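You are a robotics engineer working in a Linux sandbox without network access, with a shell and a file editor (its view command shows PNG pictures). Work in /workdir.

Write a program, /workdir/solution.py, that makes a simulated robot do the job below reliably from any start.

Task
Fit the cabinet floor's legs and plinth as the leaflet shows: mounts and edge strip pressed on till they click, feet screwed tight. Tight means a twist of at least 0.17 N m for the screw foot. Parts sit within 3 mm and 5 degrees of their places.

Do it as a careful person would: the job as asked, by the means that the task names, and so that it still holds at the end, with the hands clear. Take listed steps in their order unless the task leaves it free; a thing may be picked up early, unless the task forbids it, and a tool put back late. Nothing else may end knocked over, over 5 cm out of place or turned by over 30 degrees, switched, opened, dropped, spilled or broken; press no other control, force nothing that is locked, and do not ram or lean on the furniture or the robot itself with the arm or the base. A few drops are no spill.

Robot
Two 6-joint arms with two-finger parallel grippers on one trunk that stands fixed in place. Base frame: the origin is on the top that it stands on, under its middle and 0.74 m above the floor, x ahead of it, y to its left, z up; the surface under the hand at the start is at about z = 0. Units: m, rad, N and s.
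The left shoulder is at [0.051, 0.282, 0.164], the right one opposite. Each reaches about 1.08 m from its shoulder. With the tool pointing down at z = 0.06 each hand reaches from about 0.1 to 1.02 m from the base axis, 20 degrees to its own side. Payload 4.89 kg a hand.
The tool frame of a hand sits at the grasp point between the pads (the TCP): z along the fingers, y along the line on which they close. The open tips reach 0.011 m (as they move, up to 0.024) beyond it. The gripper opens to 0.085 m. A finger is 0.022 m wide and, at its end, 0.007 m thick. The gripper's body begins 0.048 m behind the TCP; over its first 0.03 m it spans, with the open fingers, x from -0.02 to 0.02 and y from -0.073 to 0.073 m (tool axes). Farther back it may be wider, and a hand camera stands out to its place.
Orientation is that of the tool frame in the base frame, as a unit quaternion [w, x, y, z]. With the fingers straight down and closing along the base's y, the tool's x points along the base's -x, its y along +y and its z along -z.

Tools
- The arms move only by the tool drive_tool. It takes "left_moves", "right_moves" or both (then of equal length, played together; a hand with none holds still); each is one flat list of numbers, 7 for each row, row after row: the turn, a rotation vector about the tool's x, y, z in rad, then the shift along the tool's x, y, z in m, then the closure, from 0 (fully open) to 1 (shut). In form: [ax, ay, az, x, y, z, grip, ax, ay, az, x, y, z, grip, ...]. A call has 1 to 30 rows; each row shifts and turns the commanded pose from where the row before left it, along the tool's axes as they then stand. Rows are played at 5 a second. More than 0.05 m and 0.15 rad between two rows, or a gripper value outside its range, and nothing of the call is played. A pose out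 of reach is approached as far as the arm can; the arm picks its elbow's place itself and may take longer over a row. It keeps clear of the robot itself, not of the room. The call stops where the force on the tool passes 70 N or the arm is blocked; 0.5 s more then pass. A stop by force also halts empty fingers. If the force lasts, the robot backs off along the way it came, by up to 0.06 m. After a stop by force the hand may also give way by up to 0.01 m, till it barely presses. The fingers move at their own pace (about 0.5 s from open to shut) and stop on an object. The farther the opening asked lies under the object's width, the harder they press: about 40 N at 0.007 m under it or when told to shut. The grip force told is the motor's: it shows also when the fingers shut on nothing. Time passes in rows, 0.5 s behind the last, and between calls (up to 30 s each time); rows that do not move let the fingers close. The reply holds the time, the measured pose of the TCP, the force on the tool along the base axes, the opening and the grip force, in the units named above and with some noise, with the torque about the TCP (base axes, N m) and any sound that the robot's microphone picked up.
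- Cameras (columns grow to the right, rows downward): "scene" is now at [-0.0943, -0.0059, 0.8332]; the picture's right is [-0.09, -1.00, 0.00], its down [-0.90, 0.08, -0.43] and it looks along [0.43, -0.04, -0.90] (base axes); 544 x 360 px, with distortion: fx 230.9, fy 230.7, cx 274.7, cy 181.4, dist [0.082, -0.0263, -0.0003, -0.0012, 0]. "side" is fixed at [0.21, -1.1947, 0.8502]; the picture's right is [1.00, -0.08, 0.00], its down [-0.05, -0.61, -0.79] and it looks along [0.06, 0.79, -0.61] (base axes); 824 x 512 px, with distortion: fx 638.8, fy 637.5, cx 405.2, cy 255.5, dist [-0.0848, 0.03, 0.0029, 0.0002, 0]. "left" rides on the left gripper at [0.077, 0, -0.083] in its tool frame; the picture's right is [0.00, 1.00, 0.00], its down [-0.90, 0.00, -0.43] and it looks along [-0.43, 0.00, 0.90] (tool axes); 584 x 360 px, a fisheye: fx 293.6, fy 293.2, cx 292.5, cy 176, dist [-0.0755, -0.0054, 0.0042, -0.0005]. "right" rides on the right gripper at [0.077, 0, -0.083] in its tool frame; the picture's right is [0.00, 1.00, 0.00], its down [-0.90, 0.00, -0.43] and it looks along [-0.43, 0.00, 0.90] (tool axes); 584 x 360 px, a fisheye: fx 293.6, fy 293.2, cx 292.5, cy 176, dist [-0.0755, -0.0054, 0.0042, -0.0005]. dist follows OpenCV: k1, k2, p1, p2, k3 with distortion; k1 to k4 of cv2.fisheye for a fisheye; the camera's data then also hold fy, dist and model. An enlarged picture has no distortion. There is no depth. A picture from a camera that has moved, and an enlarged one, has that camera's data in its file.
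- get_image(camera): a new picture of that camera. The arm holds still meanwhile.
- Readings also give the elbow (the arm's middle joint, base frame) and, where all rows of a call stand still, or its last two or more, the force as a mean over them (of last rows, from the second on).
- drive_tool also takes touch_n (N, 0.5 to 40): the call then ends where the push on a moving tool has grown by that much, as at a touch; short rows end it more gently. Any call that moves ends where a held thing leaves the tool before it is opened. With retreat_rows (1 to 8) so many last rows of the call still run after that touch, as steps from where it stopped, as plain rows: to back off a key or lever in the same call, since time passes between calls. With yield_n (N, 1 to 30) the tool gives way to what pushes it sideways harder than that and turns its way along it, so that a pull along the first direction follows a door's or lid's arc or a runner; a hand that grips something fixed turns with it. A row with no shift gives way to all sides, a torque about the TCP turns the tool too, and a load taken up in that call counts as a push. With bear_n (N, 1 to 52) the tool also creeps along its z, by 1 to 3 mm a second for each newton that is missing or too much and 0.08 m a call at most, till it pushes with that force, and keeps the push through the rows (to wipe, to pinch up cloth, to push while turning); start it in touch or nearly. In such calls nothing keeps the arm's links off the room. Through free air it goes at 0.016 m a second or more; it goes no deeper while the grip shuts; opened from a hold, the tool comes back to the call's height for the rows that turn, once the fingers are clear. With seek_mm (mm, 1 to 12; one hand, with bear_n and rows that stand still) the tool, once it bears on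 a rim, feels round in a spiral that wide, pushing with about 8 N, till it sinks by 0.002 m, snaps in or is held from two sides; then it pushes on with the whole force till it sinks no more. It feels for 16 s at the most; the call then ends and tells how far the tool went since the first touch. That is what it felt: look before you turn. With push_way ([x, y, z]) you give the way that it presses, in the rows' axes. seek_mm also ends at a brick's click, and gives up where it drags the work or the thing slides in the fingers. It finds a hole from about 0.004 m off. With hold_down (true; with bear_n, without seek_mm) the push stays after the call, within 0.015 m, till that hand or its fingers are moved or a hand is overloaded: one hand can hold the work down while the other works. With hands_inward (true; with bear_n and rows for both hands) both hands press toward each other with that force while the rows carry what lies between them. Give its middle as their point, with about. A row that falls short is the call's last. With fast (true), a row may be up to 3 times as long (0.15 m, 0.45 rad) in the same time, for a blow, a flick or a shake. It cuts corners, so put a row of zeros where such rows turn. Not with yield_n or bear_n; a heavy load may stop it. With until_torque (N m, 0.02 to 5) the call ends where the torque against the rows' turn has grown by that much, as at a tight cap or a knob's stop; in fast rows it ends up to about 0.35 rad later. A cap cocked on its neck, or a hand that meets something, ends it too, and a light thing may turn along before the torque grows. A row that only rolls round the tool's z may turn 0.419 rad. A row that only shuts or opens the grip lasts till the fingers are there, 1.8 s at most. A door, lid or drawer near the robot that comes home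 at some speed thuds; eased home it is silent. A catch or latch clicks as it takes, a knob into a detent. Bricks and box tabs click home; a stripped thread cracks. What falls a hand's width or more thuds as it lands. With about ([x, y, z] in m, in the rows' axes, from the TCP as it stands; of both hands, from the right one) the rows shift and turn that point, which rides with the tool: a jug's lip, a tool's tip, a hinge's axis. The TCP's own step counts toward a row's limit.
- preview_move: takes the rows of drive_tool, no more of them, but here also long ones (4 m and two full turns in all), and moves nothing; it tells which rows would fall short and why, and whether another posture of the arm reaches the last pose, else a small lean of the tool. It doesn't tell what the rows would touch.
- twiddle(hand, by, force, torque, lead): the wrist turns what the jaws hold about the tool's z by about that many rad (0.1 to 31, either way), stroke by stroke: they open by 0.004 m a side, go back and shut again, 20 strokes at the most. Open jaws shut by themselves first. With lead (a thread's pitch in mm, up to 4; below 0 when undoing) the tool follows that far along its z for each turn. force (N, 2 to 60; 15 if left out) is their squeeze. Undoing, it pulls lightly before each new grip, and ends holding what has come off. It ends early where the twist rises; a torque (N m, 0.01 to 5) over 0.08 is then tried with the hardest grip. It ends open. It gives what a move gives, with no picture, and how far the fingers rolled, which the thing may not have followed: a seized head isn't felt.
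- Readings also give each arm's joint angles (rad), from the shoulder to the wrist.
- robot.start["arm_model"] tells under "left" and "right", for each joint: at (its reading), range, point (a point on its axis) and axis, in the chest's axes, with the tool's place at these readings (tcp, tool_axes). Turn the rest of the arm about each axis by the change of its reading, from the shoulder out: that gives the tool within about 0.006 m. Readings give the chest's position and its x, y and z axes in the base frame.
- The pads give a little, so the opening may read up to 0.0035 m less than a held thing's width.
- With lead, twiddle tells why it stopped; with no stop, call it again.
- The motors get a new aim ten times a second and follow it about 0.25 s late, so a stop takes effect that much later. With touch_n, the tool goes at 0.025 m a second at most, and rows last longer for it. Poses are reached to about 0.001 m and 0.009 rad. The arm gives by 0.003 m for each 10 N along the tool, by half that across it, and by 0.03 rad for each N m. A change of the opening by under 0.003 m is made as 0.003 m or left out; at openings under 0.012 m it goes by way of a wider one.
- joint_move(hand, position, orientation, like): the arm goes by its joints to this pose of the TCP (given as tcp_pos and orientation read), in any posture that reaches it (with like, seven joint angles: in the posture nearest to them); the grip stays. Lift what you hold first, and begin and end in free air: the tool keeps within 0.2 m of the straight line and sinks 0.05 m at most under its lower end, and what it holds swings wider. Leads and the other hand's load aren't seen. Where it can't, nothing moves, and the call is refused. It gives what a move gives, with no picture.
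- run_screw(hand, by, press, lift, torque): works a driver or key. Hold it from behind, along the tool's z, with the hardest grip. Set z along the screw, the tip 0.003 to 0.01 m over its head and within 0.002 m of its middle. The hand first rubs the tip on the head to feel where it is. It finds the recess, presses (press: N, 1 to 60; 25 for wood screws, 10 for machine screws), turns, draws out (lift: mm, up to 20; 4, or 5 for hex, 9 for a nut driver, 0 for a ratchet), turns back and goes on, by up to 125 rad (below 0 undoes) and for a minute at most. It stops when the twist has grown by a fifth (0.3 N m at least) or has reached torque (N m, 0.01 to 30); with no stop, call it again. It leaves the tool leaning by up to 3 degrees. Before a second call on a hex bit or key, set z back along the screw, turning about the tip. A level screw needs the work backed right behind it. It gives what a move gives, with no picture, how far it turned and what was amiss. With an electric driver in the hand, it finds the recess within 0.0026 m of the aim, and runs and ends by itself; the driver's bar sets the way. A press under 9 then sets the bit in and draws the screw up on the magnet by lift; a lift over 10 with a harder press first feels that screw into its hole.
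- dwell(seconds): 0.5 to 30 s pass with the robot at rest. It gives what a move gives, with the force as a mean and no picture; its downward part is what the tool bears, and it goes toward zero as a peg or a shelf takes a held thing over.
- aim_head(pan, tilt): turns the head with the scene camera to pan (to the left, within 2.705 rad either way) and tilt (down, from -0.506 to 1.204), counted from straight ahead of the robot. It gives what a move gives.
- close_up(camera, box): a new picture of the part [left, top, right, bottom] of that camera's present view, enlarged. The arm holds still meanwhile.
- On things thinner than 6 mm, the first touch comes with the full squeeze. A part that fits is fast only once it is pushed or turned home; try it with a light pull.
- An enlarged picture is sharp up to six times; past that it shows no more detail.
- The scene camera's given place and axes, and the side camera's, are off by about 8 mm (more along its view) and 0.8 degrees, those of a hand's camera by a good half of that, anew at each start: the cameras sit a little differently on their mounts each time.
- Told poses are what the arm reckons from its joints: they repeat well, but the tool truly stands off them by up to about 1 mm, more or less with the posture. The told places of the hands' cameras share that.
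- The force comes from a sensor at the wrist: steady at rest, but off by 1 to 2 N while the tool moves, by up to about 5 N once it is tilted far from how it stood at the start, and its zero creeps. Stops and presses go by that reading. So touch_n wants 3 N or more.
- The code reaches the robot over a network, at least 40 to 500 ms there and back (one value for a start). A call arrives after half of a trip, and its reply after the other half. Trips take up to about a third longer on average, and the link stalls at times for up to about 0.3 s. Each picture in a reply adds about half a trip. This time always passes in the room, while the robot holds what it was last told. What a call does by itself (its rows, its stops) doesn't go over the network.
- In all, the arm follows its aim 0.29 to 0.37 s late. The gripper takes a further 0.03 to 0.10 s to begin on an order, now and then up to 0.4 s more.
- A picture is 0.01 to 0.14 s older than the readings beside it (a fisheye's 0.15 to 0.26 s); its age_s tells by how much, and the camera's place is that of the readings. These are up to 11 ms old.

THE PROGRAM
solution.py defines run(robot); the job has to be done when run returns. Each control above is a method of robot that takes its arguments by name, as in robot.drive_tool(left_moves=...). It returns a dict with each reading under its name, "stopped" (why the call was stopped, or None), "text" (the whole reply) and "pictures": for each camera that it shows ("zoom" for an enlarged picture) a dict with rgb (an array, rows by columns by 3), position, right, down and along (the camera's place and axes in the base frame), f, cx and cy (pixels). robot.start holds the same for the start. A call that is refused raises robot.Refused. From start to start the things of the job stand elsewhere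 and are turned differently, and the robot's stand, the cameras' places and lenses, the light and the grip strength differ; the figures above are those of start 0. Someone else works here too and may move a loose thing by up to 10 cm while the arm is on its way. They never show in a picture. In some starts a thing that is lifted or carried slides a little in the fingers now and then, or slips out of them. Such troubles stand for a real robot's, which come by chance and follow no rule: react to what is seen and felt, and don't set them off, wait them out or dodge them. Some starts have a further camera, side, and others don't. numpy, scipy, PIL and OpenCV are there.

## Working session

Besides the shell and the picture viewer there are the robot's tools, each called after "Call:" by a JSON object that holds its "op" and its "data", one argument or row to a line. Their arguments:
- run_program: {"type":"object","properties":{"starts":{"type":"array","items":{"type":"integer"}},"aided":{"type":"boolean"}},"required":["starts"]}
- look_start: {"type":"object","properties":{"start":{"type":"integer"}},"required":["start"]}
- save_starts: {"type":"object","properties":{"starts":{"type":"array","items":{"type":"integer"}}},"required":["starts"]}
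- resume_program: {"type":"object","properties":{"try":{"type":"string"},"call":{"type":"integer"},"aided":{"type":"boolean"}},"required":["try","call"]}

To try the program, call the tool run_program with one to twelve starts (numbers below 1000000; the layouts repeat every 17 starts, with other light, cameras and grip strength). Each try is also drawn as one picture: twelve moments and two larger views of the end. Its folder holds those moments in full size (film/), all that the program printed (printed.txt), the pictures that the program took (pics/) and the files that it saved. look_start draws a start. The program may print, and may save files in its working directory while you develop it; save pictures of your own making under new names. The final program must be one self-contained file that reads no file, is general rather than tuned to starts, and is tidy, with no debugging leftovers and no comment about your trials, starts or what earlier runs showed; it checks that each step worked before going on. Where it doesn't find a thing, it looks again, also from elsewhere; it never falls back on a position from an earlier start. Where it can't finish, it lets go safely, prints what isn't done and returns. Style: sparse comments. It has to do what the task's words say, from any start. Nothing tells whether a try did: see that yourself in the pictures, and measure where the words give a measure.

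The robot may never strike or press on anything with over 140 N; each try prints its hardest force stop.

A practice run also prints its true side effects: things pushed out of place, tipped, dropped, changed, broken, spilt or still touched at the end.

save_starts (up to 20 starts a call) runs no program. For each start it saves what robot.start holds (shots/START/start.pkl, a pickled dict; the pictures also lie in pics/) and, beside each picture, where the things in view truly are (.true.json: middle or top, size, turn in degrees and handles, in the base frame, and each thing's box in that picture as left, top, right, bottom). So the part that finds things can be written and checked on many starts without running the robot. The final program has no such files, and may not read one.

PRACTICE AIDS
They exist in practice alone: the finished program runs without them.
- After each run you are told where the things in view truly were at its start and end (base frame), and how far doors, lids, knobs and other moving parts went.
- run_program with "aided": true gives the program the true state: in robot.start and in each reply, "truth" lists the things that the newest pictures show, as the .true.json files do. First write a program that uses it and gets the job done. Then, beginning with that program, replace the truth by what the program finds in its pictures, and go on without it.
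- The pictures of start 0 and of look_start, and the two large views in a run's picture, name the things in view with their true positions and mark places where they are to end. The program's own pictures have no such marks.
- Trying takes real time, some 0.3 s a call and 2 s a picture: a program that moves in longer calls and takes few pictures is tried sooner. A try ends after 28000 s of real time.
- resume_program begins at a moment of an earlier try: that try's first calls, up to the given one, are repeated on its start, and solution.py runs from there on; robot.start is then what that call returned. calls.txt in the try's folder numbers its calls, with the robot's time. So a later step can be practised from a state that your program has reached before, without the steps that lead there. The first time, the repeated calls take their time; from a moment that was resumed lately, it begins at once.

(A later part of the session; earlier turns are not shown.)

```bash
cd /workdir && cat src/a_geom.py src/b_solid.py src/c_arm.py src/d_kit.py
```

```text
import math
import re

import cv2
import numpy as np
from scipy.spatial.transform import Rotation

X, Y, Z = np.eye(3)


# ---------------------------------------------------------------- geometry

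def unit(v):
    v = np.asarray(v, float)
    return v / np.maximum(np.linalg.norm(v, axis=-1, keepdims=True), 1e-12)


def rot(v):
    return cv2.Rodrigues(np.asarray(v, float).reshape(3, 1))[0]


def rotvec(R):
    return Rotation.from_matrix(R).as_rotvec()


def pose(R=None, p=(0, 0, 0)):
    T = np.eye(4)
    if R is not None:
        T[:3, :3] = R
    T[:3, 3] = p
    return T


def inv(T):
    return pose(T[:3, :3].T, -T[:3, :3].T @ T[:3, 3])


def apply(T, pts):
    return np.asarray(pts, float) @ T[:3, :3].T + T[:3, 3]


def shift(x=0.0, y=0.0, z=0.0):
    return pose(None, (x, y, z))


def spin(angle):
    return pose(rot(Z * angle))


def moved(T, by):
    return pose(T[:3, :3], T[:3, 3] + by)


def flat_pose(x, y, z, yaw):
    return pose(rot(Z * yaw), (x, y, z))


def heading(angle):
    return np.array([math.cos(angle), math.sin(angle), 0.0])


def yaw_of(T):
    return math.atan2(T[1, 0], T[0, 0])


def wrap(angle, period=2 * math.pi):
    return (angle + period / 2) % period - period / 2


def angle_between(a, b):
    return math.acos(float(np.clip(unit(a) @ unit(b), -1, 1)))


def frame(z, y):
    z = unit(z)
    y = unit(y - z * (y @ z))
    return np.column_stack([np.cross(y, z), y, z])


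def apart(A, B):
    return np.linalg.norm(A[:3, 3] - B[:3, 3]), np.linalg.norm(rotvec(A[:3, :3].T @ B[:3, :3]))


def line(A, B, step=0.04, turn=0.13):
    dist, ang = apart(A, B)
    n = max(1, math.ceil(dist / step), math.ceil(ang / turn))
    w = rotvec(A[:3, :3].T @ B[:3, :3])
    return [pose(A[:3, :3] @ rot(w * k / n), A[:3, 3] + (B[:3, 3] - A[:3, 3]) * k / n) for k in range(1, n + 1)]


def ring(radius, z, n=24, centre=(0, 0)):
    a = np.arange(n) * 2 * math.pi / n
    return np.column_stack([centre[0] + radius * np.cos(a), centre[1] + radius * np.sin(a), np.full(n, z)])


# ---------------------------------------------------------------- solids

class Solid:
    """A box with rounded upright edges; a cylinder and a capsule are special cases."""

    def __init__(self, T, half, corner=0.0, grow=0.0, bevel=(0.0, 0.0)):
        self.T, self.half, self.corner, self.grow, self.bevel = T, np.array(half, float), corner, grow, bevel
        self.reach = np.abs(T[:3, :3]) @ self.half + grow

    def at(self, T, grow=0.0):
        return Solid(T @ self.T, self.half, self.corner, self.grow + grow, self.bevel)

    def distance(self, pts):
        d = np.abs((pts - self.T[:3, 3]) @ self.T[:3, :3]) - self.half
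        x, y, z = d[..., 0] + self.corner, d[..., 1] + self.corner, d[..., 2]
        r = np.hypot(np.maximum(x, 0), np.maximum(y, 0)) + np.minimum(np.maximum(x, y), 0) - self.corner
        return np.hypot(np.maximum(r, 0), np.maximum(z, 0)) + np.minimum(np.maximum(r, z), 0) - self.grow

    def corners(self, n=32):
        a = (np.arange(n if self.corner else 4) + 0.5) * 2 * math.pi / (n if self.corner else 4)
        way = np.column_stack([np.cos(a), np.sin(a)])
        core, h = np.sign(way) * (self.half[:2] - self.corner), self.half[2]
        levels = []
        for sign, bevel in zip((-1, 1), self.bevel):
            levels += [(self.corner - bevel, sign * h)] + [(self.corner, sign * (h - bevel))] * (bevel > 0)
        return apply(self.T, np.vstack([np.column_stack([core + r * way, np.full(len(a), z)]) for r, z in levels]))

    def edges(self, spacing):
        """Points along all edges, each with the two faces' normals, the outward way and the edge's way."""
        v = self.corners().reshape(-1, 32 if self.corner else 4, 3)
        ahead = np.roll(v, -1, 1)
        sides, cap = unit(np.cross((ahead - v)[:-1], v[1:] - v[:-1])), self.T[:3, 2] + 0 * v[:1]
        faces = np.vstack([-cap, sides, cap])
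        a, b, one, other = (np.vstack(pair).reshape(-1, 3) for pair in (
            (v, v[:-1]), (ahead, v[1:]), (faces[:-1], sides), (faces[1:], np.roll(sides, 1, 1))))
        counts = np.ceil(np.linalg.norm(b - a, axis=1) / spacing).astype(int)
        share = np.concatenate([(np.arange(n) + 0.5) / n for n in counts])
        out = np.repeat(np.stack([a, one, other, one + other, b - a], 1), counts, 0)
        out[:, 0] += share[:, None] * out[:, 4]
        return out


def box(x, y, z, corner=0.0, bevel=(0.0, 0.0)):
    span = np.array([np.array([-s, s]) if np.isscalar(s) else s for s in (x, y, z)], float)
    return Solid(pose(None, span.mean(1)), np.abs(span[:, 1] - span[:, 0]) / 2, corner, bevel=bevel)


def cylinder(r, z, x=0.0, y=0.0, bevel=(0.0, 0.0)):
    return box((x - r, x + r), (y - r, y + r), z, r, bevel)


def capsule(a, b, r):
    along = np.subtract(b, a)
    R = frame(along, np.eye(3)[np.argmin(np.abs(along))])
    return Solid(pose(R, np.add(a, b) / 2), (0, 0, np.linalg.norm(along) / 2), grow=r)


def gaps(solids, pts, radii=0.0, most=0.05):
    """Distance of each ball from the nearest solid, capped at most."""
    shape = pts.shape[:-1]
    radii = np.broadcast_to(radii, shape).ravel()
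    pts = pts.reshape(-1, 3)
    out = np.full(len(pts), most)
    x, y, z = np.ascontiguousarray(pts.T)
    span, low, high = radii + most, pts.min(0), pts.max(0)
    widest = span.max()
    for s in solids:
        c, e = s.T[:3, 3], s.reach
        if (c - e - widest > high).any() or (c + e + widest < low).any():
            continue
        near = np.flatnonzero(np.abs(y - c[1]) < span + e[1])
        near = near[(np.abs(x[near] - c[0]) < span[near] + e[0]) & (np.abs(z[near] - c[2]) < span[near] + e[2])]
        if len(near):
            out[near] = np.minimum(out[near], s.distance(pts[near]) - radii[near])
    return out.reshape(shape)


# ---------------------------------------------------------------- the arms

UPPER_ARM, FOREARM, SIDE_STEP, WRIST_LINK, TOOL_LENGTH = 0.425, 0.392, 0.134, 0.1, 0.242
FULL_GAP = 0.0852
CAMERA = pose(frame([-0.4297, 0, 0.903], np.array([-0.903, 0, -0.4297])), (0.077, 0, -0.083))


def tip_reach(gap):
    return 0.011 + math.sqrt(0.0575 ** 2 - (gap / 2 - 0.0057) ** 2) - 0.044


def hand_balls(gap):
    """Rows of x, y, z, radius and spare margin in the tool frame."""
    h, tip, swing = gap / 2, tip_reach(gap), 0.8 * (1 - gap / FULL_GAP)
    knuckle, heel = np.array([h + 0.0075, tip - 0.0445]), np.array([h + 0.0255, tip - 0.051])
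    crank = np.array([0.0306, -0.0835]) + 0.0321 * heading(swing - 0.19)[:2]
    finger = [(x, h + 0.004, tip - z, 0.004, 0) for x in (-0.007, 0, 0.007) for z in np.arange(0.004, 0.036, 0.0075)]
    finger += [(x, h + y, tip - 0.001, 0.001, 0) for x in (-0.01, 0.01) for y in (0.001, 0.006)]
    finger += [(x, h + 0.008, tip - z, 0.005, 0) for x in (-0.004, 0.004) for z in (0.014, 0.024, 0.033)]
    finger += [(x, *knuckle, 0.008, 0.001) for x in (-0.0115, 0, 0.0115)]
    finger += [(x, *(knuckle + heel) / 2, 0.007, 0.001) for x in (-0.007, 0.007)]
    finger += [(x, *heel + t * (crank - heel), 0.008, 0.002) for x in (-0.007, 0.007) for t in (0, 0.33, 0.67, 1)]
    finger += [(x, *knuckle + t * ((0.0132, -0.0775) - knuckle), 0.007, 0.001) for x in (-0.0125, 0.0125)
               for t in (0.25, 0.5)]
    finger += [(0, 0.022, -0.073, 0.022, 0.002), (-0.038, 0.01, -0.087, 0.018, 0.005),
               (-0.038, 0.01, -0.103, 0.018, 0.005)]
    body = [(0, 0, -0.07, 0.022, 0.002), (0, 0, -0.105, 0.04, 0.005), (0, 0, -0.14, 0.043, 0.005),
            (0.083, 0, -0.095, 0.022, 0.005), (0.052, 0, -0.108, 0.012, 0.005)]
    return np.vstack([finger, np.multiply(finger, (1, -1, 1, 1, 1)), body])


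ROUGH_HAND = np.array([(0, 0, -0.14, 0.043), (0, 0, -0.1, 0.045), (0.083, 0, -0.095, 0.024), (-0.038, 0, -0.095, 0.026)]
                      + [(0, s * y, z, r) for s in (-1, 1)
                         for y, z, r in ((0.05, -0.08, 0.025), (0.045, -0.045, 0.03), (0.028, 0.0, 0.03))])


class Arm:
    """Kinematics in the elbow-up, wrist-out posture; q holds the six moving joints."""

    def __init__(self, side, start):
        model = start["arm_model"][side]
        self.sign = 1 if side == "left" else -1
        self.shoulder = np.add(start["chest position"], model["point"][0])
        self.low, self.high = np.delete(np.array(model["range"]), 2, 0).T + [[0.09], [-0.09]]
        self.low[2], self.low[4], self.high[4] = 0.3, 0.35, math.pi - 0.35

    def links(self, q):
        """The tool poses and, from the base outward, the links as (one end, other end, radius)."""
        q = np.atleast_2d(q)
        out = np.column_stack([np.cos(q[:, 0]), -self.sign * np.sin(q[:, 0]), np.zeros(len(q))])
        inner = -self.sign * np.cross(Z, out)
        tipped = lambda a: np.sin(a)[:, None] * out + np.cos(a)[:, None] * Z
        pitch = q[:, 1] + q[:, 2] - q[:, 3]
        shoulder = self.shoulder + 0 * out
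        elbow = shoulder + UPPER_ARM * tipped(q[:, 1])
        wrist = elbow + FOREARM * tipped(q[:, 1] + q[:, 2])
        link = tipped(pitch + math.pi / 2)
        hub = wrist + SIDE_STEP * inner + WRIST_LINK * link
        z = np.cos(q[:, 4:5]) * inner - np.sin(q[:, 4:5]) * tipped(pitch)
        x = self.sign * np.sin(q[:, 5:6]) * np.cross(z, link) - np.cos(q[:, 5:6]) * link
        T = np.tile(np.eye(4), (len(q), 1, 1))
        T[:, :3] = np.stack([x, np.cross(z, x), z, hub + TOOL_LENGTH * z], -1)
        upper, fore = 0.138 * inner, 0.007 * inner
        return T, [(shoulder + upper, shoulder + upper + 0.14 * (elbow - shoulder), 0.087),
                   (shoulder - 0.13 * Z, shoulder + 0.012 * Z, 0.072),
                   (shoulder + upper, elbow + upper, 0.052),
                   (elbow + fore, elbow + upper, 0.085),
                   (elbow + fore, wrist + fore, 0.045),
                   (wrist + fore, wrist + fore + 0.1 * (elbow - wrist), 0.068),
                   (wrist + 0.05 * inner, wrist + SIDE_STEP * inner, 0.045),
                   (hub - 0.11 * link, hub + 0.005 * link, 0.043),
                   (hub - 0.026 * z, hub + 0.08 * z, 0.043)]

    def tool(self, q):
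        return self.links(q)[0][0]

    def solve(self, T):
        """Joint angles for tool poses; NaN where they are out of reach."""
        T = np.reshape(T, (-1, 4, 4))
        x, z = T[:, :3, 0], T[:, :3, 2]
        hub = T[:, :3, 3] - TOOL_LENGTH * z - self.shoulder
        dot = lambda a, b: (a * b).sum(1)
        with np.errstate(invalid="ignore"):
            away = np.hypot(hub[:, 0], hub[:, 1])
            turn = wrap(np.arctan2(hub[:, 1], hub[:, 0]) + self.sign * np.arcsin(SIDE_STEP / away))
            out = np.column_stack([np.cos(turn), np.sin(turn), np.zeros(len(T))])
            swing = np.arccos(np.clip(dot(z, -self.sign * np.cross(Z, out)), -1, 1))
            pitch = np.arctan2(-dot(z, out), -z[:, 2])
            r, h = dot(hub, out) - WRIST_LINK * np.cos(pitch), hub[:, 2] + WRIST_LINK * np.sin(pitch)
            bend = np.arccos((r * r + h * h - UPPER_ARM ** 2 - FOREARM ** 2) / (2 * UPPER_ARM * FOREARM))
            lift = np.arctan2(r, h) - np.arctan2(FOREARM * np.sin(bend), UPPER_ARM + FOREARM * np.cos(bend))
            link = np.cos(pitch)[:, None] * out - np.sin(pitch)[:, None] * Z
            roll = np.arctan2(self.sign * dot(x, np.cross(z, link)), -dot(x, link))
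            q = np.column_stack([-self.sign * turn, lift, bend, lift + bend - pitch, swing, roll])
            q[~((q >= self.low) & (q <= self.high)).all(1) | (away < 0.16)] = np.nan
        return q

    def body(self, q, hand=True):
        T, links = self.links(q)
        solids = [capsule(a[0], b[0], r) for a, b, r in links]
        solids.append(cylinder(0.077, (0, 0.1), *self.shoulder[:2]))
        if hand:
            solids += [Solid(T[0] @ shift(*b[:3]), (0, 0, 0), grow=b[3]) for b in ROUGH_HAND]
        return solids

    def clearance(self, q, solids, balls, most=0.03):
        """Least free distance of arm and hand from the solids and from the arm itself, per posture."""
        q = np.reshape(q, (-1, 6))
        out = np.full(len(q), -1.0)
        ok = np.flatnonzero(~np.isnan(q).any(1))
        if not len(ok):
            return out
        T, links = self.links(q[ok])
        place = lambda b: b[:, :3] @ T[:, :3, :3].transpose(0, 2, 1) + T[:, None, :3, 3]
        beads = [a[:, None] + (b - a)[:, None] * np.linspace(first, 1, n)[:, None]
                 for (a, b, _), first, n in zip(links, (0, 0, 0.3, 0, 0, 0, 0, 0, 0), (3, 0, 6, 3, 9, 2, 3, 4, 4))]
        sizes = [np.full(b.shape[1], link[2]) for b, link in zip(beads, links)]
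        free = np.minimum(gaps(solids, place(balls), balls[:, 3] + balls[:, 4], most).min(1),
                          gaps(solids, np.hstack(beads[1:]), np.hstack(sizes[1:]) + 0.008, most).min(1))
        hub = T[:, :2, 3] - TOOL_LENGTH * T[:, :2, 2] - self.shoulder[:2]
        musts = [gaps(solids, beads[0], sizes[0], 0.01).min(1) - 0.003,
                 hub[:, 0] * np.cos(q[ok, 0]) - self.sign * hub[:, 1] * np.sin(q[ok, 0]) - 0.07]
        rough = balls[(balls[:, 3] > 0.0075) | (balls[:, 3] < 0.002)]
        pts, radii = np.hstack([place(rough)] + beads[5:]), np.hstack([rough[:, 3]] + sizes[5:])
        for k, (a, b, r) in enumerate(links[:6]):
            n = len(radii) if k < 3 else len(rough)
            rel, along = pts[:, :n] - a[:, None], (b - a)[:, None]
            rel -= np.clip(rel @ along.transpose(0, 2, 1) / (along * along).sum(-1, keepdims=True), 0, 1) * along
            musts.append((np.sqrt(np.einsum("ijk,ijk->ij", rel, rel)) - radii[:n]).min(1) - r - 0.006)
        out[ok] = np.minimum(free, np.where(np.min(musts, 0) > 0, most, np.min(musts, 0)))
        return out

    def route(self, a, b, solids, balls, margin=0.02):
        """A list of postures from a to b whose straight joins are free, or None."""
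        weight = np.array([1, 1, 0.8, 0.4, 0.4, 0.2])
        length = lambda p, q: np.linalg.norm((q - p) * weight, axis=-1)
        ends = np.minimum(self.clearance([a, b], solids, balls) - 0.003, margin)

        def free_part(p, q):
            way = p + (q - p) * np.linspace(0, 1, 2 + int(length(p, q) / 0.025))[1:, None]
            need = np.minimum(margin, np.minimum(ends[0] + 0.04 * length(a, way), ends[1] + 0.04 * length(b, way)))
            hit = np.flatnonzero(self.clearance(way, solids, balls) < need)
            return way[:hit[0] if len(hit) else None], not len(hit)

        if free_part(a, b)[1]:
            return [a, b]
        rng = np.random.default_rng(0)
        trees = [[(a, None)], [(b, None)]]

        def grow(tree, aim):
            node = min(tree, key=lambda n: length(n[0], aim))
            way, whole = free_part(node[0], aim)
            if whole or len(way) > 3:
                tree.append((way[-1 if whole else -2], node))
            return whole

        def branch(node):
            return [node[0]] + branch(node[1]) if node else []

        for n in range(240):
            near = (a, b)[n % 2] + (b - a) * (0.5 - n % 2) * rng.uniform(0, 2) * (n > 5)
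            aim = self.solve(moved(self.tool(near), Z * rng.uniform(0.05, 0.3)))[0]
            if n > 20 or np.isnan(aim[0]):
                aim = np.where(np.isnan(aim), near, aim) + rng.normal(size=6) * min(0.6, n / 100) / np.sqrt(weight)
            grow(trees[n % 2], np.clip(aim, self.low, self.high))
            if grow(trees[1 - n % 2], trees[n % 2][-1][0]):
                break
        else:
            return None
        path = branch(trees[0][-1])[::-1] + branch(trees[1][-1])[1:]
        for _ in range(25):
            i, j = sorted(rng.integers(0, len(path) - 1, 2))
            p, q = (path[k] + (path[k + 1] - path[k]) * t for k, t in ((i, rng.random() ** 2), (j, rng.random() ** 0.5)))
            if i < j and free_part(p, q)[1]:
                path = path[:i + 1] + [p, q] + path[j + 1:]
        return path

    def trace(self, path, step=0.047, turn=0.14):
        """Tool poses, one a row, along a list of postures."""
        fine = np.vstack([p + (q - p) * np.linspace(0, 1, 2 + int(np.abs(q - p).max() / 0.01))[1:, None]
                          for p, q in zip([path[0]] + path, path)])
        T = self.links(fine)[0]
        moves = np.linalg.norm(np.diff(T[:, :3, 3], axis=0), axis=1) / step
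        turns = np.arccos(np.clip(((T[1:, :3, :3] * T[:-1, :3, :3]).sum((1, 2)) - 1) / 2, -1, 1)) / turn
        used = np.r_[0, np.cumsum(np.max([moves, turns, np.abs(np.diff(fine, axis=0)).max(1) / 0.22], 0) + 1e-9)]
        marks = np.linspace(0, used[-1], 2 + int(used[-1]))[1:]
        return list(self.links(np.column_stack([np.interp(marks, used, c) for c in fine.T]))[0])


# ---------------------------------------------------------------- the kit and its surroundings

class Kind:
    def __init__(self, name, colour, solids, period, count=1):
        self.name, self.colour, self.solids, self.period, self.count = name, colour, solids, period, count
        self.corners = [s.corners() for s in solids]
        pts = np.vstack(self.corners)
        self.middle = (pts.min(0) + pts.max(0)) / 2
        self.radius = np.linalg.norm(pts - self.middle, axis=1).max()
        self.edges = np.vstack([s.edges(0.0015 if self.radius < 0.1 else 0.003) for s in solids])
        self.rests = [self.resting(np.eye(3))]
        self.stable = list(self.rests)

    def resting(self, R, level=0.0):
        """The pose, centred over the origin, in which the thing touches a level surface."""
        T = pose(R, -R @ self.middle)
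        return moved(T, Z * (level - apply(T, np.vstack(self.corners))[:, 2].min()))

    def balls(self, T):
        """Small balls over the thing's surface, for checking the way while it is carried."""
        pts = self.edges[:, 0]
        pts = pts[np.unique(np.floor(pts / 0.012 + 0.5), axis=0, return_index=True)[1]]
        return np.column_stack([apply(T, pts), np.tile((0.0015, 0.001), (len(pts), 1))])


class Thing:
    def __init__(self, kind, T, score=0.0):
        self.kind, self.T, self.views, self.score, self.backing = kind, T, [], score, 0.0

    def centre(self):
        return apply(self.T, self.kind.middle)

    def solids(self, grow=0.0):
        return [s.at(self.T, grow) for s in self.kind.solids]


def tipped(degrees, roll=0.0):
    return rot(X * math.radians(degrees)) @ rot(Z * math.radians(roll))


SEATS = [(x, y) for y in (-0.052, 0.052) for x in (-0.105, 0.105)]
HOLES = [(x + side, y) for x, y in SEATS for side in (-0.016, 0.016)]

PANEL = Kind("panel", "white", [box(0.15, 0.1, (-0.018, 0))], 2 * math.pi)
MOUNT = Kind("mount", "dark", [box(0.029, 0.021, (0, 0.0045), 0.008), cylinder(0.017, (0.0045, 0.05), bevel=(0, 0.001))]
             + [cylinder(0.005, (-0.011, 0), x, bevel=(0.0017, 0)) for x in (-0.016, 0.016)], math.pi, 4)
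CLIP = Kind("clip", "red", [cylinder(0.022, (0, 0.022)), box(0.012, (-0.0486, -0.018), (0, 0.0035)),
                            box(0.012, (-0.0317, -0.028), (0, 0.03)), box(0.012, (-0.049, -0.0448), (0, 0.03))],
            2 * math.pi, 2)
FOOT = Kind("foot", "grey", [cylinder(0.0115, (0, 0.016), bevel=(0.002, 0)), cylinder(0.017, (0.016, 0.044)),
                             cylinder(0.0258, (0.044, 0.056))], 0, 4)
BOARD = Kind("board", "brown", [box(0.148, 0.006, (0, 0.078))], math.pi)
STRIP = Kind("strip", "grey", [box(0.1515, 0.0095, (0, 0.015))], math.pi)
BLOCK = Kind("block", "wood", [box(0.079, 0.079, (0, 0.024))], math.pi / 2, 2)
CARTON = Kind("carton", "grey", [box(0.055, 0.04, (0, 0.06))], math.pi)
LEAFLET = Kind("leaflet", "grey", [box(0.21, 0.002, (0, 0.297)).at(pose(tipped(-27), (0, -0.095, 0.001))),
                                   box(0.21, 0.0965, (0, 0.004))], 2 * math.pi)
STAND = [box(0.108, 0.021, (-0.008, 0.02))]
PROP = [box(0.21, (0.02, 0.1), (0, 0.22)), box(0.21, (-0.035, 0.1), (0, 0.11))]

# The ways in which each thing may lie, the usual ones first.
PANEL.rests = [PANEL.resting(np.eye(3), 0.003)]
BOARD.rests = [BOARD.resting(np.eye(3), 0.008)] + BOARD.rests
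FOOT.rests += [FOOT.resting(tipped(72)), FOOT.resting(tipped(180))]
MOUNT.rests = [MOUNT.resting(tipped(95)), MOUNT.resting(tipped(0), 0.013), MOUNT.resting(tipped(32)),
               MOUNT.resting(tipped(105, 90)), MOUNT.resting(tipped(180)), MOUNT.resting(tipped(90), 0.011)]
CLIP.rests += [CLIP.resting(tipped(172)), CLIP.resting(tipped(90) @ rot(Z * 1.37)), CLIP.resting(tipped(90) @ rot(Z * -1.37))]
MOUNT.stable, FOOT.stable = [MOUNT.rests[0], MOUNT.rests[2]], FOOT.rests


def panel_edges():
    """The top's rim, seen from behind or against the brown front, and the holes."""
    rim = PANEL.edges[(PANEL.edges[:, 0, 2] > -1e-6)]
    rim[rim[:, 0, 1] < -0.0999, 1] = -Z
    way = ring(1, 0, 16)
    return np.vstack([rim] + [np.stack([0.0056 * way + (x, y, 0), 0 * way - Z, 0 * way + Z, -way, np.cross(Z, way)], 1)
                              for x, y in HOLES])


PANEL.edges = panel_edges()
BLOCK.edges = BLOCK.edges[BLOCK.edges[:, 0, 2] > 0.0239]
BLOCK.edges[:, 1:3] = Z, -Z
```

```bash
cd /workdir && cat src/e_view.py src/f_fit.py src/g_find.py
```

```text
# ---------------------------------------------------------------- pictures

def above(value, level, soft):
    return np.clip(0.5 + (value - level) / (2 * soft), 0, 1)


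# Each rule takes brightness, redness and yellowness as log ratios, with the bare bench at zero.
COLOURS = {
    "bench": lambda l, a, b: above(-np.abs(a), -0.08, 0.02) * above(-np.abs(b), -0.1, 0.02),
    "dark": lambda l, a, b: above(-1.22 * np.exp(l) - a - b, -0.58, 0.08) * above(a - b, -0.12, 0.05),
    "grey": lambda l, a, b: above(-b - 0.05 * l, 0.1, 0.035) * above(a - b, -0.08, 0.04) * above(l, -1.2, 0.2),
    "white": lambda l, a, b: above(l, -0.12, 0.12) * above(-a - b, 0.15, 0.06),
    "red": lambda l, a, b: above(a, 0.22, 0.07) * above(a - b, 0.14, 0.04),
    "brown": lambda l, a, b: above(a - b, 0.07, 0.03) * above(a, -0.02, 0.03) * above(-a, -0.28 + 0.08 * l, 0.06),
    "wood": lambda l, a, b: above(l, 0.06, 0.06) * above(b, -0.09, 0.04),
    "blue": lambda l, a, b: above(-b, 0.42, 0.08),
}


class Eye:
    """How a hand's camera really sits, relative to where it is said to be."""

    def __init__(self):
        self.T, self.tone = np.eye(4), np.array([5.24, 0.13, 0.23])


class View:
    """A picture with its camera's place; the robot's own body is masked out."""

    def __init__(self, picture, eye, robot=()):
        u, _, vt = np.linalg.svd(np.column_stack([picture["right"], picture["down"], picture["along"]]))
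        self.told, self.eye, self.maps = pose(u @ vt, picture["position"]), eye, {}
        self.focal = np.array([picture["f"], picture.get("fy", picture["f"])])
        self.centre = np.array([picture["cx"], picture["cy"]])
        self.bend = picture["dist"] if picture.get("model") == "fisheye" else None
        self.rgb = cv2.GaussianBlur(np.asarray(picture["rgb"], np.float32), (0, 0), 0.7)
        self.robot = robot
        self.mask()
        r, g, b = cv2.split(np.log(self.rgb + 4))
        self.shades = np.dstack([g, r - g, g - b])
        some = self.shades[2::4, 2::4]
        bench = (np.abs(some - (5.1, 0.14, 0.27)) < (0.7, 0.09, 0.14)).all(2)
        if bench.mean() > 0.04 and self.bend is not None:
            eye.tone = np.median(some[bench], 0)
        self.shades -= eye.tone.astype(np.float32)
        spread = lambda m: cv2.GaussianBlur(m.astype(np.float32), (0, 0), self.focal[0] / 28)
        self.shades[..., 0] -= cv2.resize(spread(some[..., 0] * bench) / (spread(bench) + 0.02), g.shape[::-1])

    @property
    def T(self):
        return self.told @ self.eye.T

    def project(self, pts):
        T = self.T
        c = (pts - T[:3, 3]) @ T[:3, :3]
        if self.bend is None:
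            return c[..., :2] / np.maximum(c[..., 2:], 1e-3) * self.focal + self.centre
        r = np.hypot(c[..., 0], c[..., 1]) + 1e-12
        t = np.minimum(np.arctan2(r, c[..., 2]), 1.6)
        return c[..., :2] * (t * np.polyval([*self.bend[::-1], 1], t * t) / r)[..., None] * self.focal + self.centre

    def mask(self):
        self.open = np.zeros(self.rgb.shape[:2], np.float32)
        cv2.circle(self.open, np.int32(self.centre), int(0.95 * self.focal[0]) if self.bend is not None else 2000, 1, -1)
        self.open[:2] = self.open[-2:] = self.open[:, :2] = self.open[:, -2:] = 0
        for s in self.robot:
            beads = apply(s.T, np.outer(np.linspace(-1, 1, 1 + math.ceil(4 * s.half[2] / s.grow)), s.half))
            way = beads - self.T[:3, 3]
            far = np.linalg.norm(way, axis=1)
            for uv, d, ahead in zip(self.project(beads), far, way @ self.T[:3, 2]):
                if ahead > 0.2 * d and d > 1.2 * s.grow:
                    cv2.circle(self.open, np.int32(uv.round()), int(self.focal[0] * math.asin(s.grow / d) + 4), 0, -1)

    def colour(self, name):
        if name not in self.maps:
            self.maps[name] = COLOURS[name](*cv2.split(self.shades)).astype(np.float32)
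        return self.maps[name]


def sample(image, uv):
    uv = np.asarray(uv, np.float32)
    out = cv2.remap(image, uv.reshape(len(uv), -1, 2), None, cv2.INTER_LINEAR)
    return out.reshape(uv.shape[:-1] + image.shape[2:])


RAY = 0.003 + 0.3 * np.linspace(0, 1, 36) ** 2.2


def hidden(pts, camera, solids, steps=RAY):
    """Whether a solid lies on the line of sight to each point."""
    if not len(pts) or not solids:
        return np.zeros(len(pts), bool)
    way = camera - pts
    steps = np.minimum(steps, np.linalg.norm(way, axis=1, keepdims=True))
    return (gaps(solids, pts[:, None] + unit(way)[:, None] * steps[..., None], most=1e-4) < 0).any(1)


# ---------------------------------------------------------------- fitting a shape to the edges in pictures

def outline(thing, view, others):
    """The visible points of a thing's outline, with the outward way of each in the picture."""
    camera, e = view.T[:3, 3], thing.kind.edges
    facing = np.einsum("ijk,ik->ij", e[:, 1:3], apply(inv(thing.T), camera) - e[:, 0]) > 0
    e = e[facing[:, 0] != facing[:, 1]] @ thing.T[:3, :3].T
    pts = e[:, 0] + thing.T[:3, 3]
    if len(pts):
        uv = view.project(pts)
        keep = np.unique(np.floor(uv / 3) @ (1, 4096), return_index=True)[1]
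        keep = keep[sample(view.open, uv[keep]) > 0.99]
        e, pts = e[keep], pts[keep]
    out = unit(np.cross(camera - pts, e[:, 4]))
    out *= np.sign((out * e[:, 3]).sum(1))[:, None]
    keep = ~hidden(pts, camera, others)
    if len(thing.kind.solids) > 1:
        keep &= ~hidden(pts + 0.0012 * out, camera, thing.solids(), np.arange(-0.06, 0.06, 0.003))
    pts, along, out = pts[keep], unit(e[keep, 4]), out[keep]
    uv = view.project(pts)
    normal = unit((view.project(pts + 1e-4 * along) - uv)[:, ::-1] * (1, -1))
    return pts, normal * np.sign(((view.project(pts + 1e-4 * out) - uv) * normal).sum(1))[:, None]


def find_edges(view, pts, normal, colour, reach):
    """Offset, in pixels along each normal, of the best step out of the colour; NaN where there is none."""
    reach = np.clip(reach * view.focal[0] / np.linalg.norm(pts - view.T[:3, 3], axis=1, keepdims=True), 2.5, 30)
    s = np.arange(-int(reach.max()) - 4, int(reach.max()) + 5)
    uv = view.project(pts)[:, None] + normal[:, None] * s[:, None]
    step = np.linalg.norm(np.gradient(sample(view.rgb, uv), axis=1), axis=2)
    inside, clear = sample(view.colour(colour), uv), sample(view.open, uv)
    before, after = (np.roll(inside, 2 * k, 1) + np.roll(inside, 3 * k, 1) for k in (1, -1))
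    peak = (step >= np.roll(step, 1, 1)) & (step > np.roll(step, -1, 1)) & (np.abs(s) <= reach) & (clear > 0.99)
    score = peak * np.sqrt(step) * before / 2 * (1 - 0.35 * after) * np.exp(-0.7 * (s / reach) ** 2)
    i, j = np.arange(len(pts)), np.clip(score.argmax(1), 1, len(s) - 2)
    a, b, c = step[i, j - 1], step[i, j], step[i, j + 1]
    return np.where((score[i, j] > 0.5) & (b > 2.5), s[j] + (a - c) / np.minimum(2 * (a - 2 * b + c), -1e-6), np.nan), reach[:, 0]


def fit(things, views, others, spread, reach=0.008, axes=np.eye(3), eyes=()):
    """Moves the things as one body onto their edges. spread is the doubt beforehand: three turns and three
    shifts in the given axes. Any eyes are calibrated as well. Returns, for each view, the points that were
    looked for and those that were found."""
    first = 6 + 6 * len(eyes)
    doubt = np.r_[spread, [0.01, 0.01, 0.01, 0.005, 0.005, 0.005] * len(eyes), [0.0004, 0.0004, 0.0004, 0.4] * len(views)]
    x, counts = np.zeros(len(doubt)), np.zeros((len(views), 2))
    for stage, span in enumerate(reach * np.array([1, 0.7, 0.4, 0.2, 0.1, 0.1])):
        rows, misses, scales, weights, owner = [], [], [], [], []
        pivot = things[0].centre()
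        counts[:] = 0
        for k, view in enumerate(views):
            for thing in things:
                pts, normal = outline(thing, view, others + [s for t in things if t is not thing for s in t.solids()])
                if len(pts) < 3:
                    continue
                slope = np.column_stack([((view.project(pts + 1e-5 * d) - view.project(pts)) * normal).sum(1) * 1e5
                                         for d in np.eye(3)])
                miss, pixels = find_edges(view, pts, normal, thing.kind.colour, span)
                J = np.zeros((len(pts), len(x)))
                J[:, :6] = np.hstack([np.cross(pts - pivot, slope) @ axes, slope @ axes])
                if view.eye in eyes:
                    R, at = view.T[:3, :3], 6 + 6 * eyes.index(view.eye)
                    J[:, at:at + 6] = -np.hstack([np.cross(pts - view.T[:3, 3], slope) @ R, slope @ R])
                J[:, first + 4 * k:][:, :4] = np.column_stack([slope, np.full(len(pts), thing is things[0])])
                ok = ~np.isnan(miss)
                counts[k, 0] += len(pts)
                rows.append(J[ok])
                misses.append((miss - J[:, first:] @ x[first:])[ok])
                scales.append(np.maximum(0.25 * pixels[ok], 0.6))
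                weights.append(np.full(ok.sum(), 4 * min(1, 40 / len(pts))))
                owner.append(np.full(ok.sum(), k))
        if not rows:
            break
        J, miss, scale, weight, owner = map(np.concatenate, (rows, misses, scales, weights, owner))
        step = np.zeros(len(x))
        for _ in range(5):
            w = weight * (0.6 / scale) ** 2 / (1 + ((miss - J @ step) / scale) ** 2)
            step = np.linalg.solve(J.T @ (J * w[:, None]) + np.diag(doubt ** -2), J.T @ (w * miss) - x / doubt ** 2)
        x += step
        counts[:, 1] = np.bincount(owner, np.abs(miss - J @ step) < 1.2, len(views))
        change = shift(*pivot) @ pose(rot(axes @ step[:3]), axes @ step[3:6]) @ shift(*-pivot)
        for thing in things:
            thing.T = change @ thing.T
        for eye, d in zip(eyes, step[6:first].reshape(-1, 6)):
            eye.T = eye.T @ pose(rot(d[:3]), d[3:])
    return counts


def support(counts):
    return counts[:, 1].sum() / (counts[:, 0].sum() + 5)


# ---------------------------------------------------------------- finding things by their silhouettes

def level_grid(centre, cell, half):
    x, y = np.meshgrid(*(np.arange(-n, n + 1) * cell for n in half))
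    return np.add(centre, np.dstack([x, y, 0 * x]))


def find_bench(views):
    """The rectangle of the plane z = 0 that holds the most bench and the least of anything else."""
    grid = level_grid((0.35, 0, 0), 0.01, (65, 100)).reshape(-1, 3)
    seen = shown = 0
    for view in views:
        uv = view.project(grid)
        clear = sample(view.open, uv)
        seen, shown = seen + clear, shown + clear * sample(view.colour("bench"), uv)
    votes, options = (shown - 0.35 * seen) / np.maximum(seen, 1), []
    for angle in np.radians(np.arange(-44, 46, 2)):
        cells = np.int32((grid @ rot(Z * angle))[:, :2] / 0.01 + 150.5)
        table = np.bincount(cells @ (300, 1), votes, 300 * 300).reshape(300, 300)
        spans = [(0, 300), (120, 180)]
        for axis in 0, 1, 0, 1:
            total = np.r_[0, np.cumsum(np.moveaxis(table, axis, 0)[:, slice(*spans[1 - axis])].sum(1))]
            end = (total - np.minimum.accumulate(total)).argmax()
            spans[axis] = end - total[end::-1].argmin(), end
        options.append((table[slice(*spans[0]), slice(*spans[1])].sum(), angle, (np.array(spans) - 150.5) * 0.01))
    _, angle, (x, y) = max(options, key=lambda o: o[0])
    return box(x + (0.01, -0.01), y + (0.01, -0.01), 1).at(spin(angle))


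class Layers:
    """What the views show of one colour, laid on a level grid through the height of a kind of thing."""

    def __init__(self, kind, views, bench, known, centre, span):
        self.kind, self.cell = kind, min(0.001 + kind.radius / 50, 0.006) * (2 if np.max(span) > 0.3 else 1)
        self.centre = np.array([*centre[:2], apply(kind.rests[0], kind.middle)[2]])
        self.half, self.span = int((1.4 * kind.radius + 0.012) / self.cell), np.int32(np.broadcast_to(span, 2) / self.cell)
        grid = level_grid(self.centre, self.cell, self.span + self.half)
        known = [t for t in known if t.kind is not BLOCK and (t.kind is not PANEL or kind.colour not in ("dark", "red"))]
        self.layers = []
        for view in views:
            camera, uv = view.T[:3, 3], view.project(grid)
            far, height = np.linalg.norm(grid - camera, axis=2), camera[2] - self.centre[2]
            weight = sample(view.open, uv) * above(height / far, 0.5, 0.1) * 0.4 / far
            if height > self.centre[2] + 0.05 and weight.max() > 0.1:
                weight *= bench.distance(camera + (grid - camera) * camera[2] / height) < 0
                for things, grow in (known, 0.002), ([t for t in known if t.kind in (LEAFLET, CARTON)], 0.015):
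                    weight *= cv2.dilate(self.shadow(things, camera, far.shape), None, iterations=math.ceil(grow / self.cell)) == 0
                weight = np.float32(weight)
                self.layers.append((camera, weight, weight * sample(view.colour(kind.colour), uv)))
        self.layers = sorted(self.layers, key=lambda layer: -layer[1].sum())[:4 if np.max(span) < 0.3 else None]

    def shadow(self, things, camera, shape):
        mask = np.zeros(shape, np.uint8)
        for thing in things:
            for pts in thing.kind.corners:
                p = apply(thing.T, pts) - camera
                p = camera + p * ((self.centre[2] - camera[2]) / np.minimum(p[:, 2:], -0.03))
                p = (p - self.centre)[:, :2] / self.cell + (shape[1] // 2, shape[0] // 2)
                cv2.fillConvexPoly(mask, cv2.convexHull(np.int32(p * 16)), 1, cv2.LINE_8, 4)
        return mask

    def merge(self):
        weight, shown = (sum(layer[k] for layer in self.layers) for k in (1, 2))
        seen = np.minimum(weight / 0.5, 1)
        self.layers = [(self.centre + 100 * Z, seen, seen * (shown / (weight + 1e-6)) ** 2)]

    def overlap(self, T):
        """For each shift of the pose over the grid, how well the silhouettes cover the colour, from 0 to 1."""
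        thing, size = Thing(self.kind, moved(T, self.centre * (1, 1, 0))), 2 * self.half + 1
        both = either = least = 0
        for camera, weight, shown in self.layers:
            mask = np.float32(self.shadow([thing], camera, (size, size)))
            rim = cv2.dilate(mask, None, iterations=int((0.008 + self.kind.radius / 20) / self.cell))
            mask = (mask + cv2.erode(mask, None)) / 2
            both = both + cv2.matchTemplate(shown, mask, cv2.TM_CCORR)
            either = either + cv2.matchTemplate(weight, mask, cv2.TM_CCORR) + cv2.matchTemplate(shown, rim - mask, cv2.TM_CCORR)
            least += 0.6 * mask.sum() / len(self.layers)
        return both / np.maximum(either, least + 1)

    def best(self, poses):
        """The score and pose of the best match among the poses and all their shifts."""
        scores = np.array([self.overlap(T) for T in poses])
        return self.pick(poses, scores)[:2]

    def pick(self, poses, scores):
        k, row, col = np.unravel_index(scores.argmax(), scores.shape)
        x, y = self.centre[:2] + ((col, row) - self.span) * self.cell
        return scores.max(), moved(poses[k], (x, y, 0)), row, col


def turned(kind, rest, arc):
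    """The rest at headings so close that the thing's ends move by arc from one to the next."""
    period = kind.period if abs(rest[2, 2]) > 0.999 else 2 * math.pi
    n = max(1, round(period * kind.radius / arc))
    return [spin(period * k / n) @ rest for k in range(n)]


def spots(kind, views, bench, known, count):
    """Likely poses of a kind of thing anywhere on the bench, the best first."""
    layers = Layers(kind, views, bench, known, (0.36, 0), (0.46, 0.8))
    if not layers.layers:
        return []
    layers.merge()
    poses = turned(kind, kind.rests[0], 0.04 if kind.radius < 0.1 or kind is LEAFLET else 0.012)
    scores, out = np.array([layers.overlap(T) for T in poses]), []
    while len(out) < count + 6:
        score, T, row, col = layers.pick(poses, scores)
        if score < 0.12:
            break
        out.append(T)
        n = int(min(1.1 * kind.radius, 0.1) / layers.cell)
        scores[:, max(0, row - n):row + n, max(0, col - n):col + n] = 0
    return out


def facing_views(thing, views, most=5):
    ways = [view.T[:3, 3] - thing.centre() for view in views]
    near = sorted(range(len(views)), key=lambda k: np.linalg.norm(ways[k]))
    return [views[k] for k in near if unit(ways[k])[2] > 0.4][:most + 3]


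def refine(thing, views, bench, known):
    """The thing as fitted to the views, with a score from 0 to 1; it keeps its tilt unless it clearly lies askew."""
    fits, axes = [], rot(Z * yaw_of(thing.T))
    for tilt, lift in [(0.008, 0.0008)] + [(0.15, 0.004)] * (thing.kind in (MOUNT, CLIP, FOOT, STRIP)):
        seen = Thing(thing.kind, thing.T)
        seen.views = views
        spread = [0.008 if thing.kind is STRIP else tilt, tilt, 0.2, 0.005, 0.005, lift]
        counts = fit([seen], views, [s for t in known for s in t.solids()], spread, 0.006, axes)
        layers = Layers(thing.kind, views, bench, known, seen.centre(), 0)
        if counts.any() and layers.layers:
            seen.score = 0.6 * layers.best([moved(seen.T, seen.centre() * (-1, -1, 0))])[0] + 0.4 * support(counts)
            seen.backing = support(counts[:1])
        fits.append(seen)
        if seen.score > 0.85:
            break
    return max(fits, key=lambda t: t.score + 0.04 * (t is fits[0]))


def identify(kind, views, bench, known, T):
    """The thing that best explains the pictures near a likely pose."""
    look = lambda T, span: Layers(kind, views, bench, known, apply(T, kind.middle), span)
    layers = look(T, 0.012 + kind.radius / 5)
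    if not layers.layers:
        return Thing(kind, T)
    if kind.radius < 0.05:
        below = [t.T[2, 3] + t.kind.corners[0][:, 2].max() for t in known if t.kind in (PANEL, BLOCK)
                 and t.solids()[0].distance(layers.centre * (1, 1, 0) + 0.01 * Z) < 0]
        rests = kind.rests + [moved(rest, Z * level) for level in below[:1] for rest in kind.rests[:5]]
        trials = sorted((layers.best(turned(kind, rest, 0.012)) for rest in rests), key=lambda t: -t[0])
        trials = [t for t in trials[:3] if t[0] > trials[0][0] - 0.12]
    else:
        for step in (0.15, 0.05, 0.02) if kind is LEAFLET else (0.04, 0.015):
            ends = (0, math.pi) if step > 0.1 else (0,)
            trials = [layers.best([spin(yaw_of(T) + k * step + end) @ kind.rests[0] for k in range(-3, 4) for end in ends])]
            T = trials[0][1]
            layers = look(T, 0.03)
    things = [Thing(kind, T, score) for score, T in trials]
    if kind not in (LEAFLET, CARTON):
        things = [refine(t, facing_views(t, views), bench, known) if t.score > 0.3 else t for t in things]
    return max(things, key=lambda t: t.score)


def find(kind, views, bench, known, count):
    """Up to count things of a kind that are not among the known ones."""
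    found = []
    for T in spots(kind, views, bench, known, count):
        sure = [t for t in found if t.score > 0.76]
        if len(sure) >= count:
            break
        thing = identify(kind, views, bench, known + sure, T)
        rivals = [t for t in found if np.linalg.norm(thing.centre() - t.centre()) < min(0.8 * kind.radius, 0.1)]
        if thing.score > max([0.3] + [t.score for t in rivals]):
            found = [t for t in found if t not in rivals] + [thing]
    return sorted(found, key=lambda t: -t.score)[:count + 1]
```

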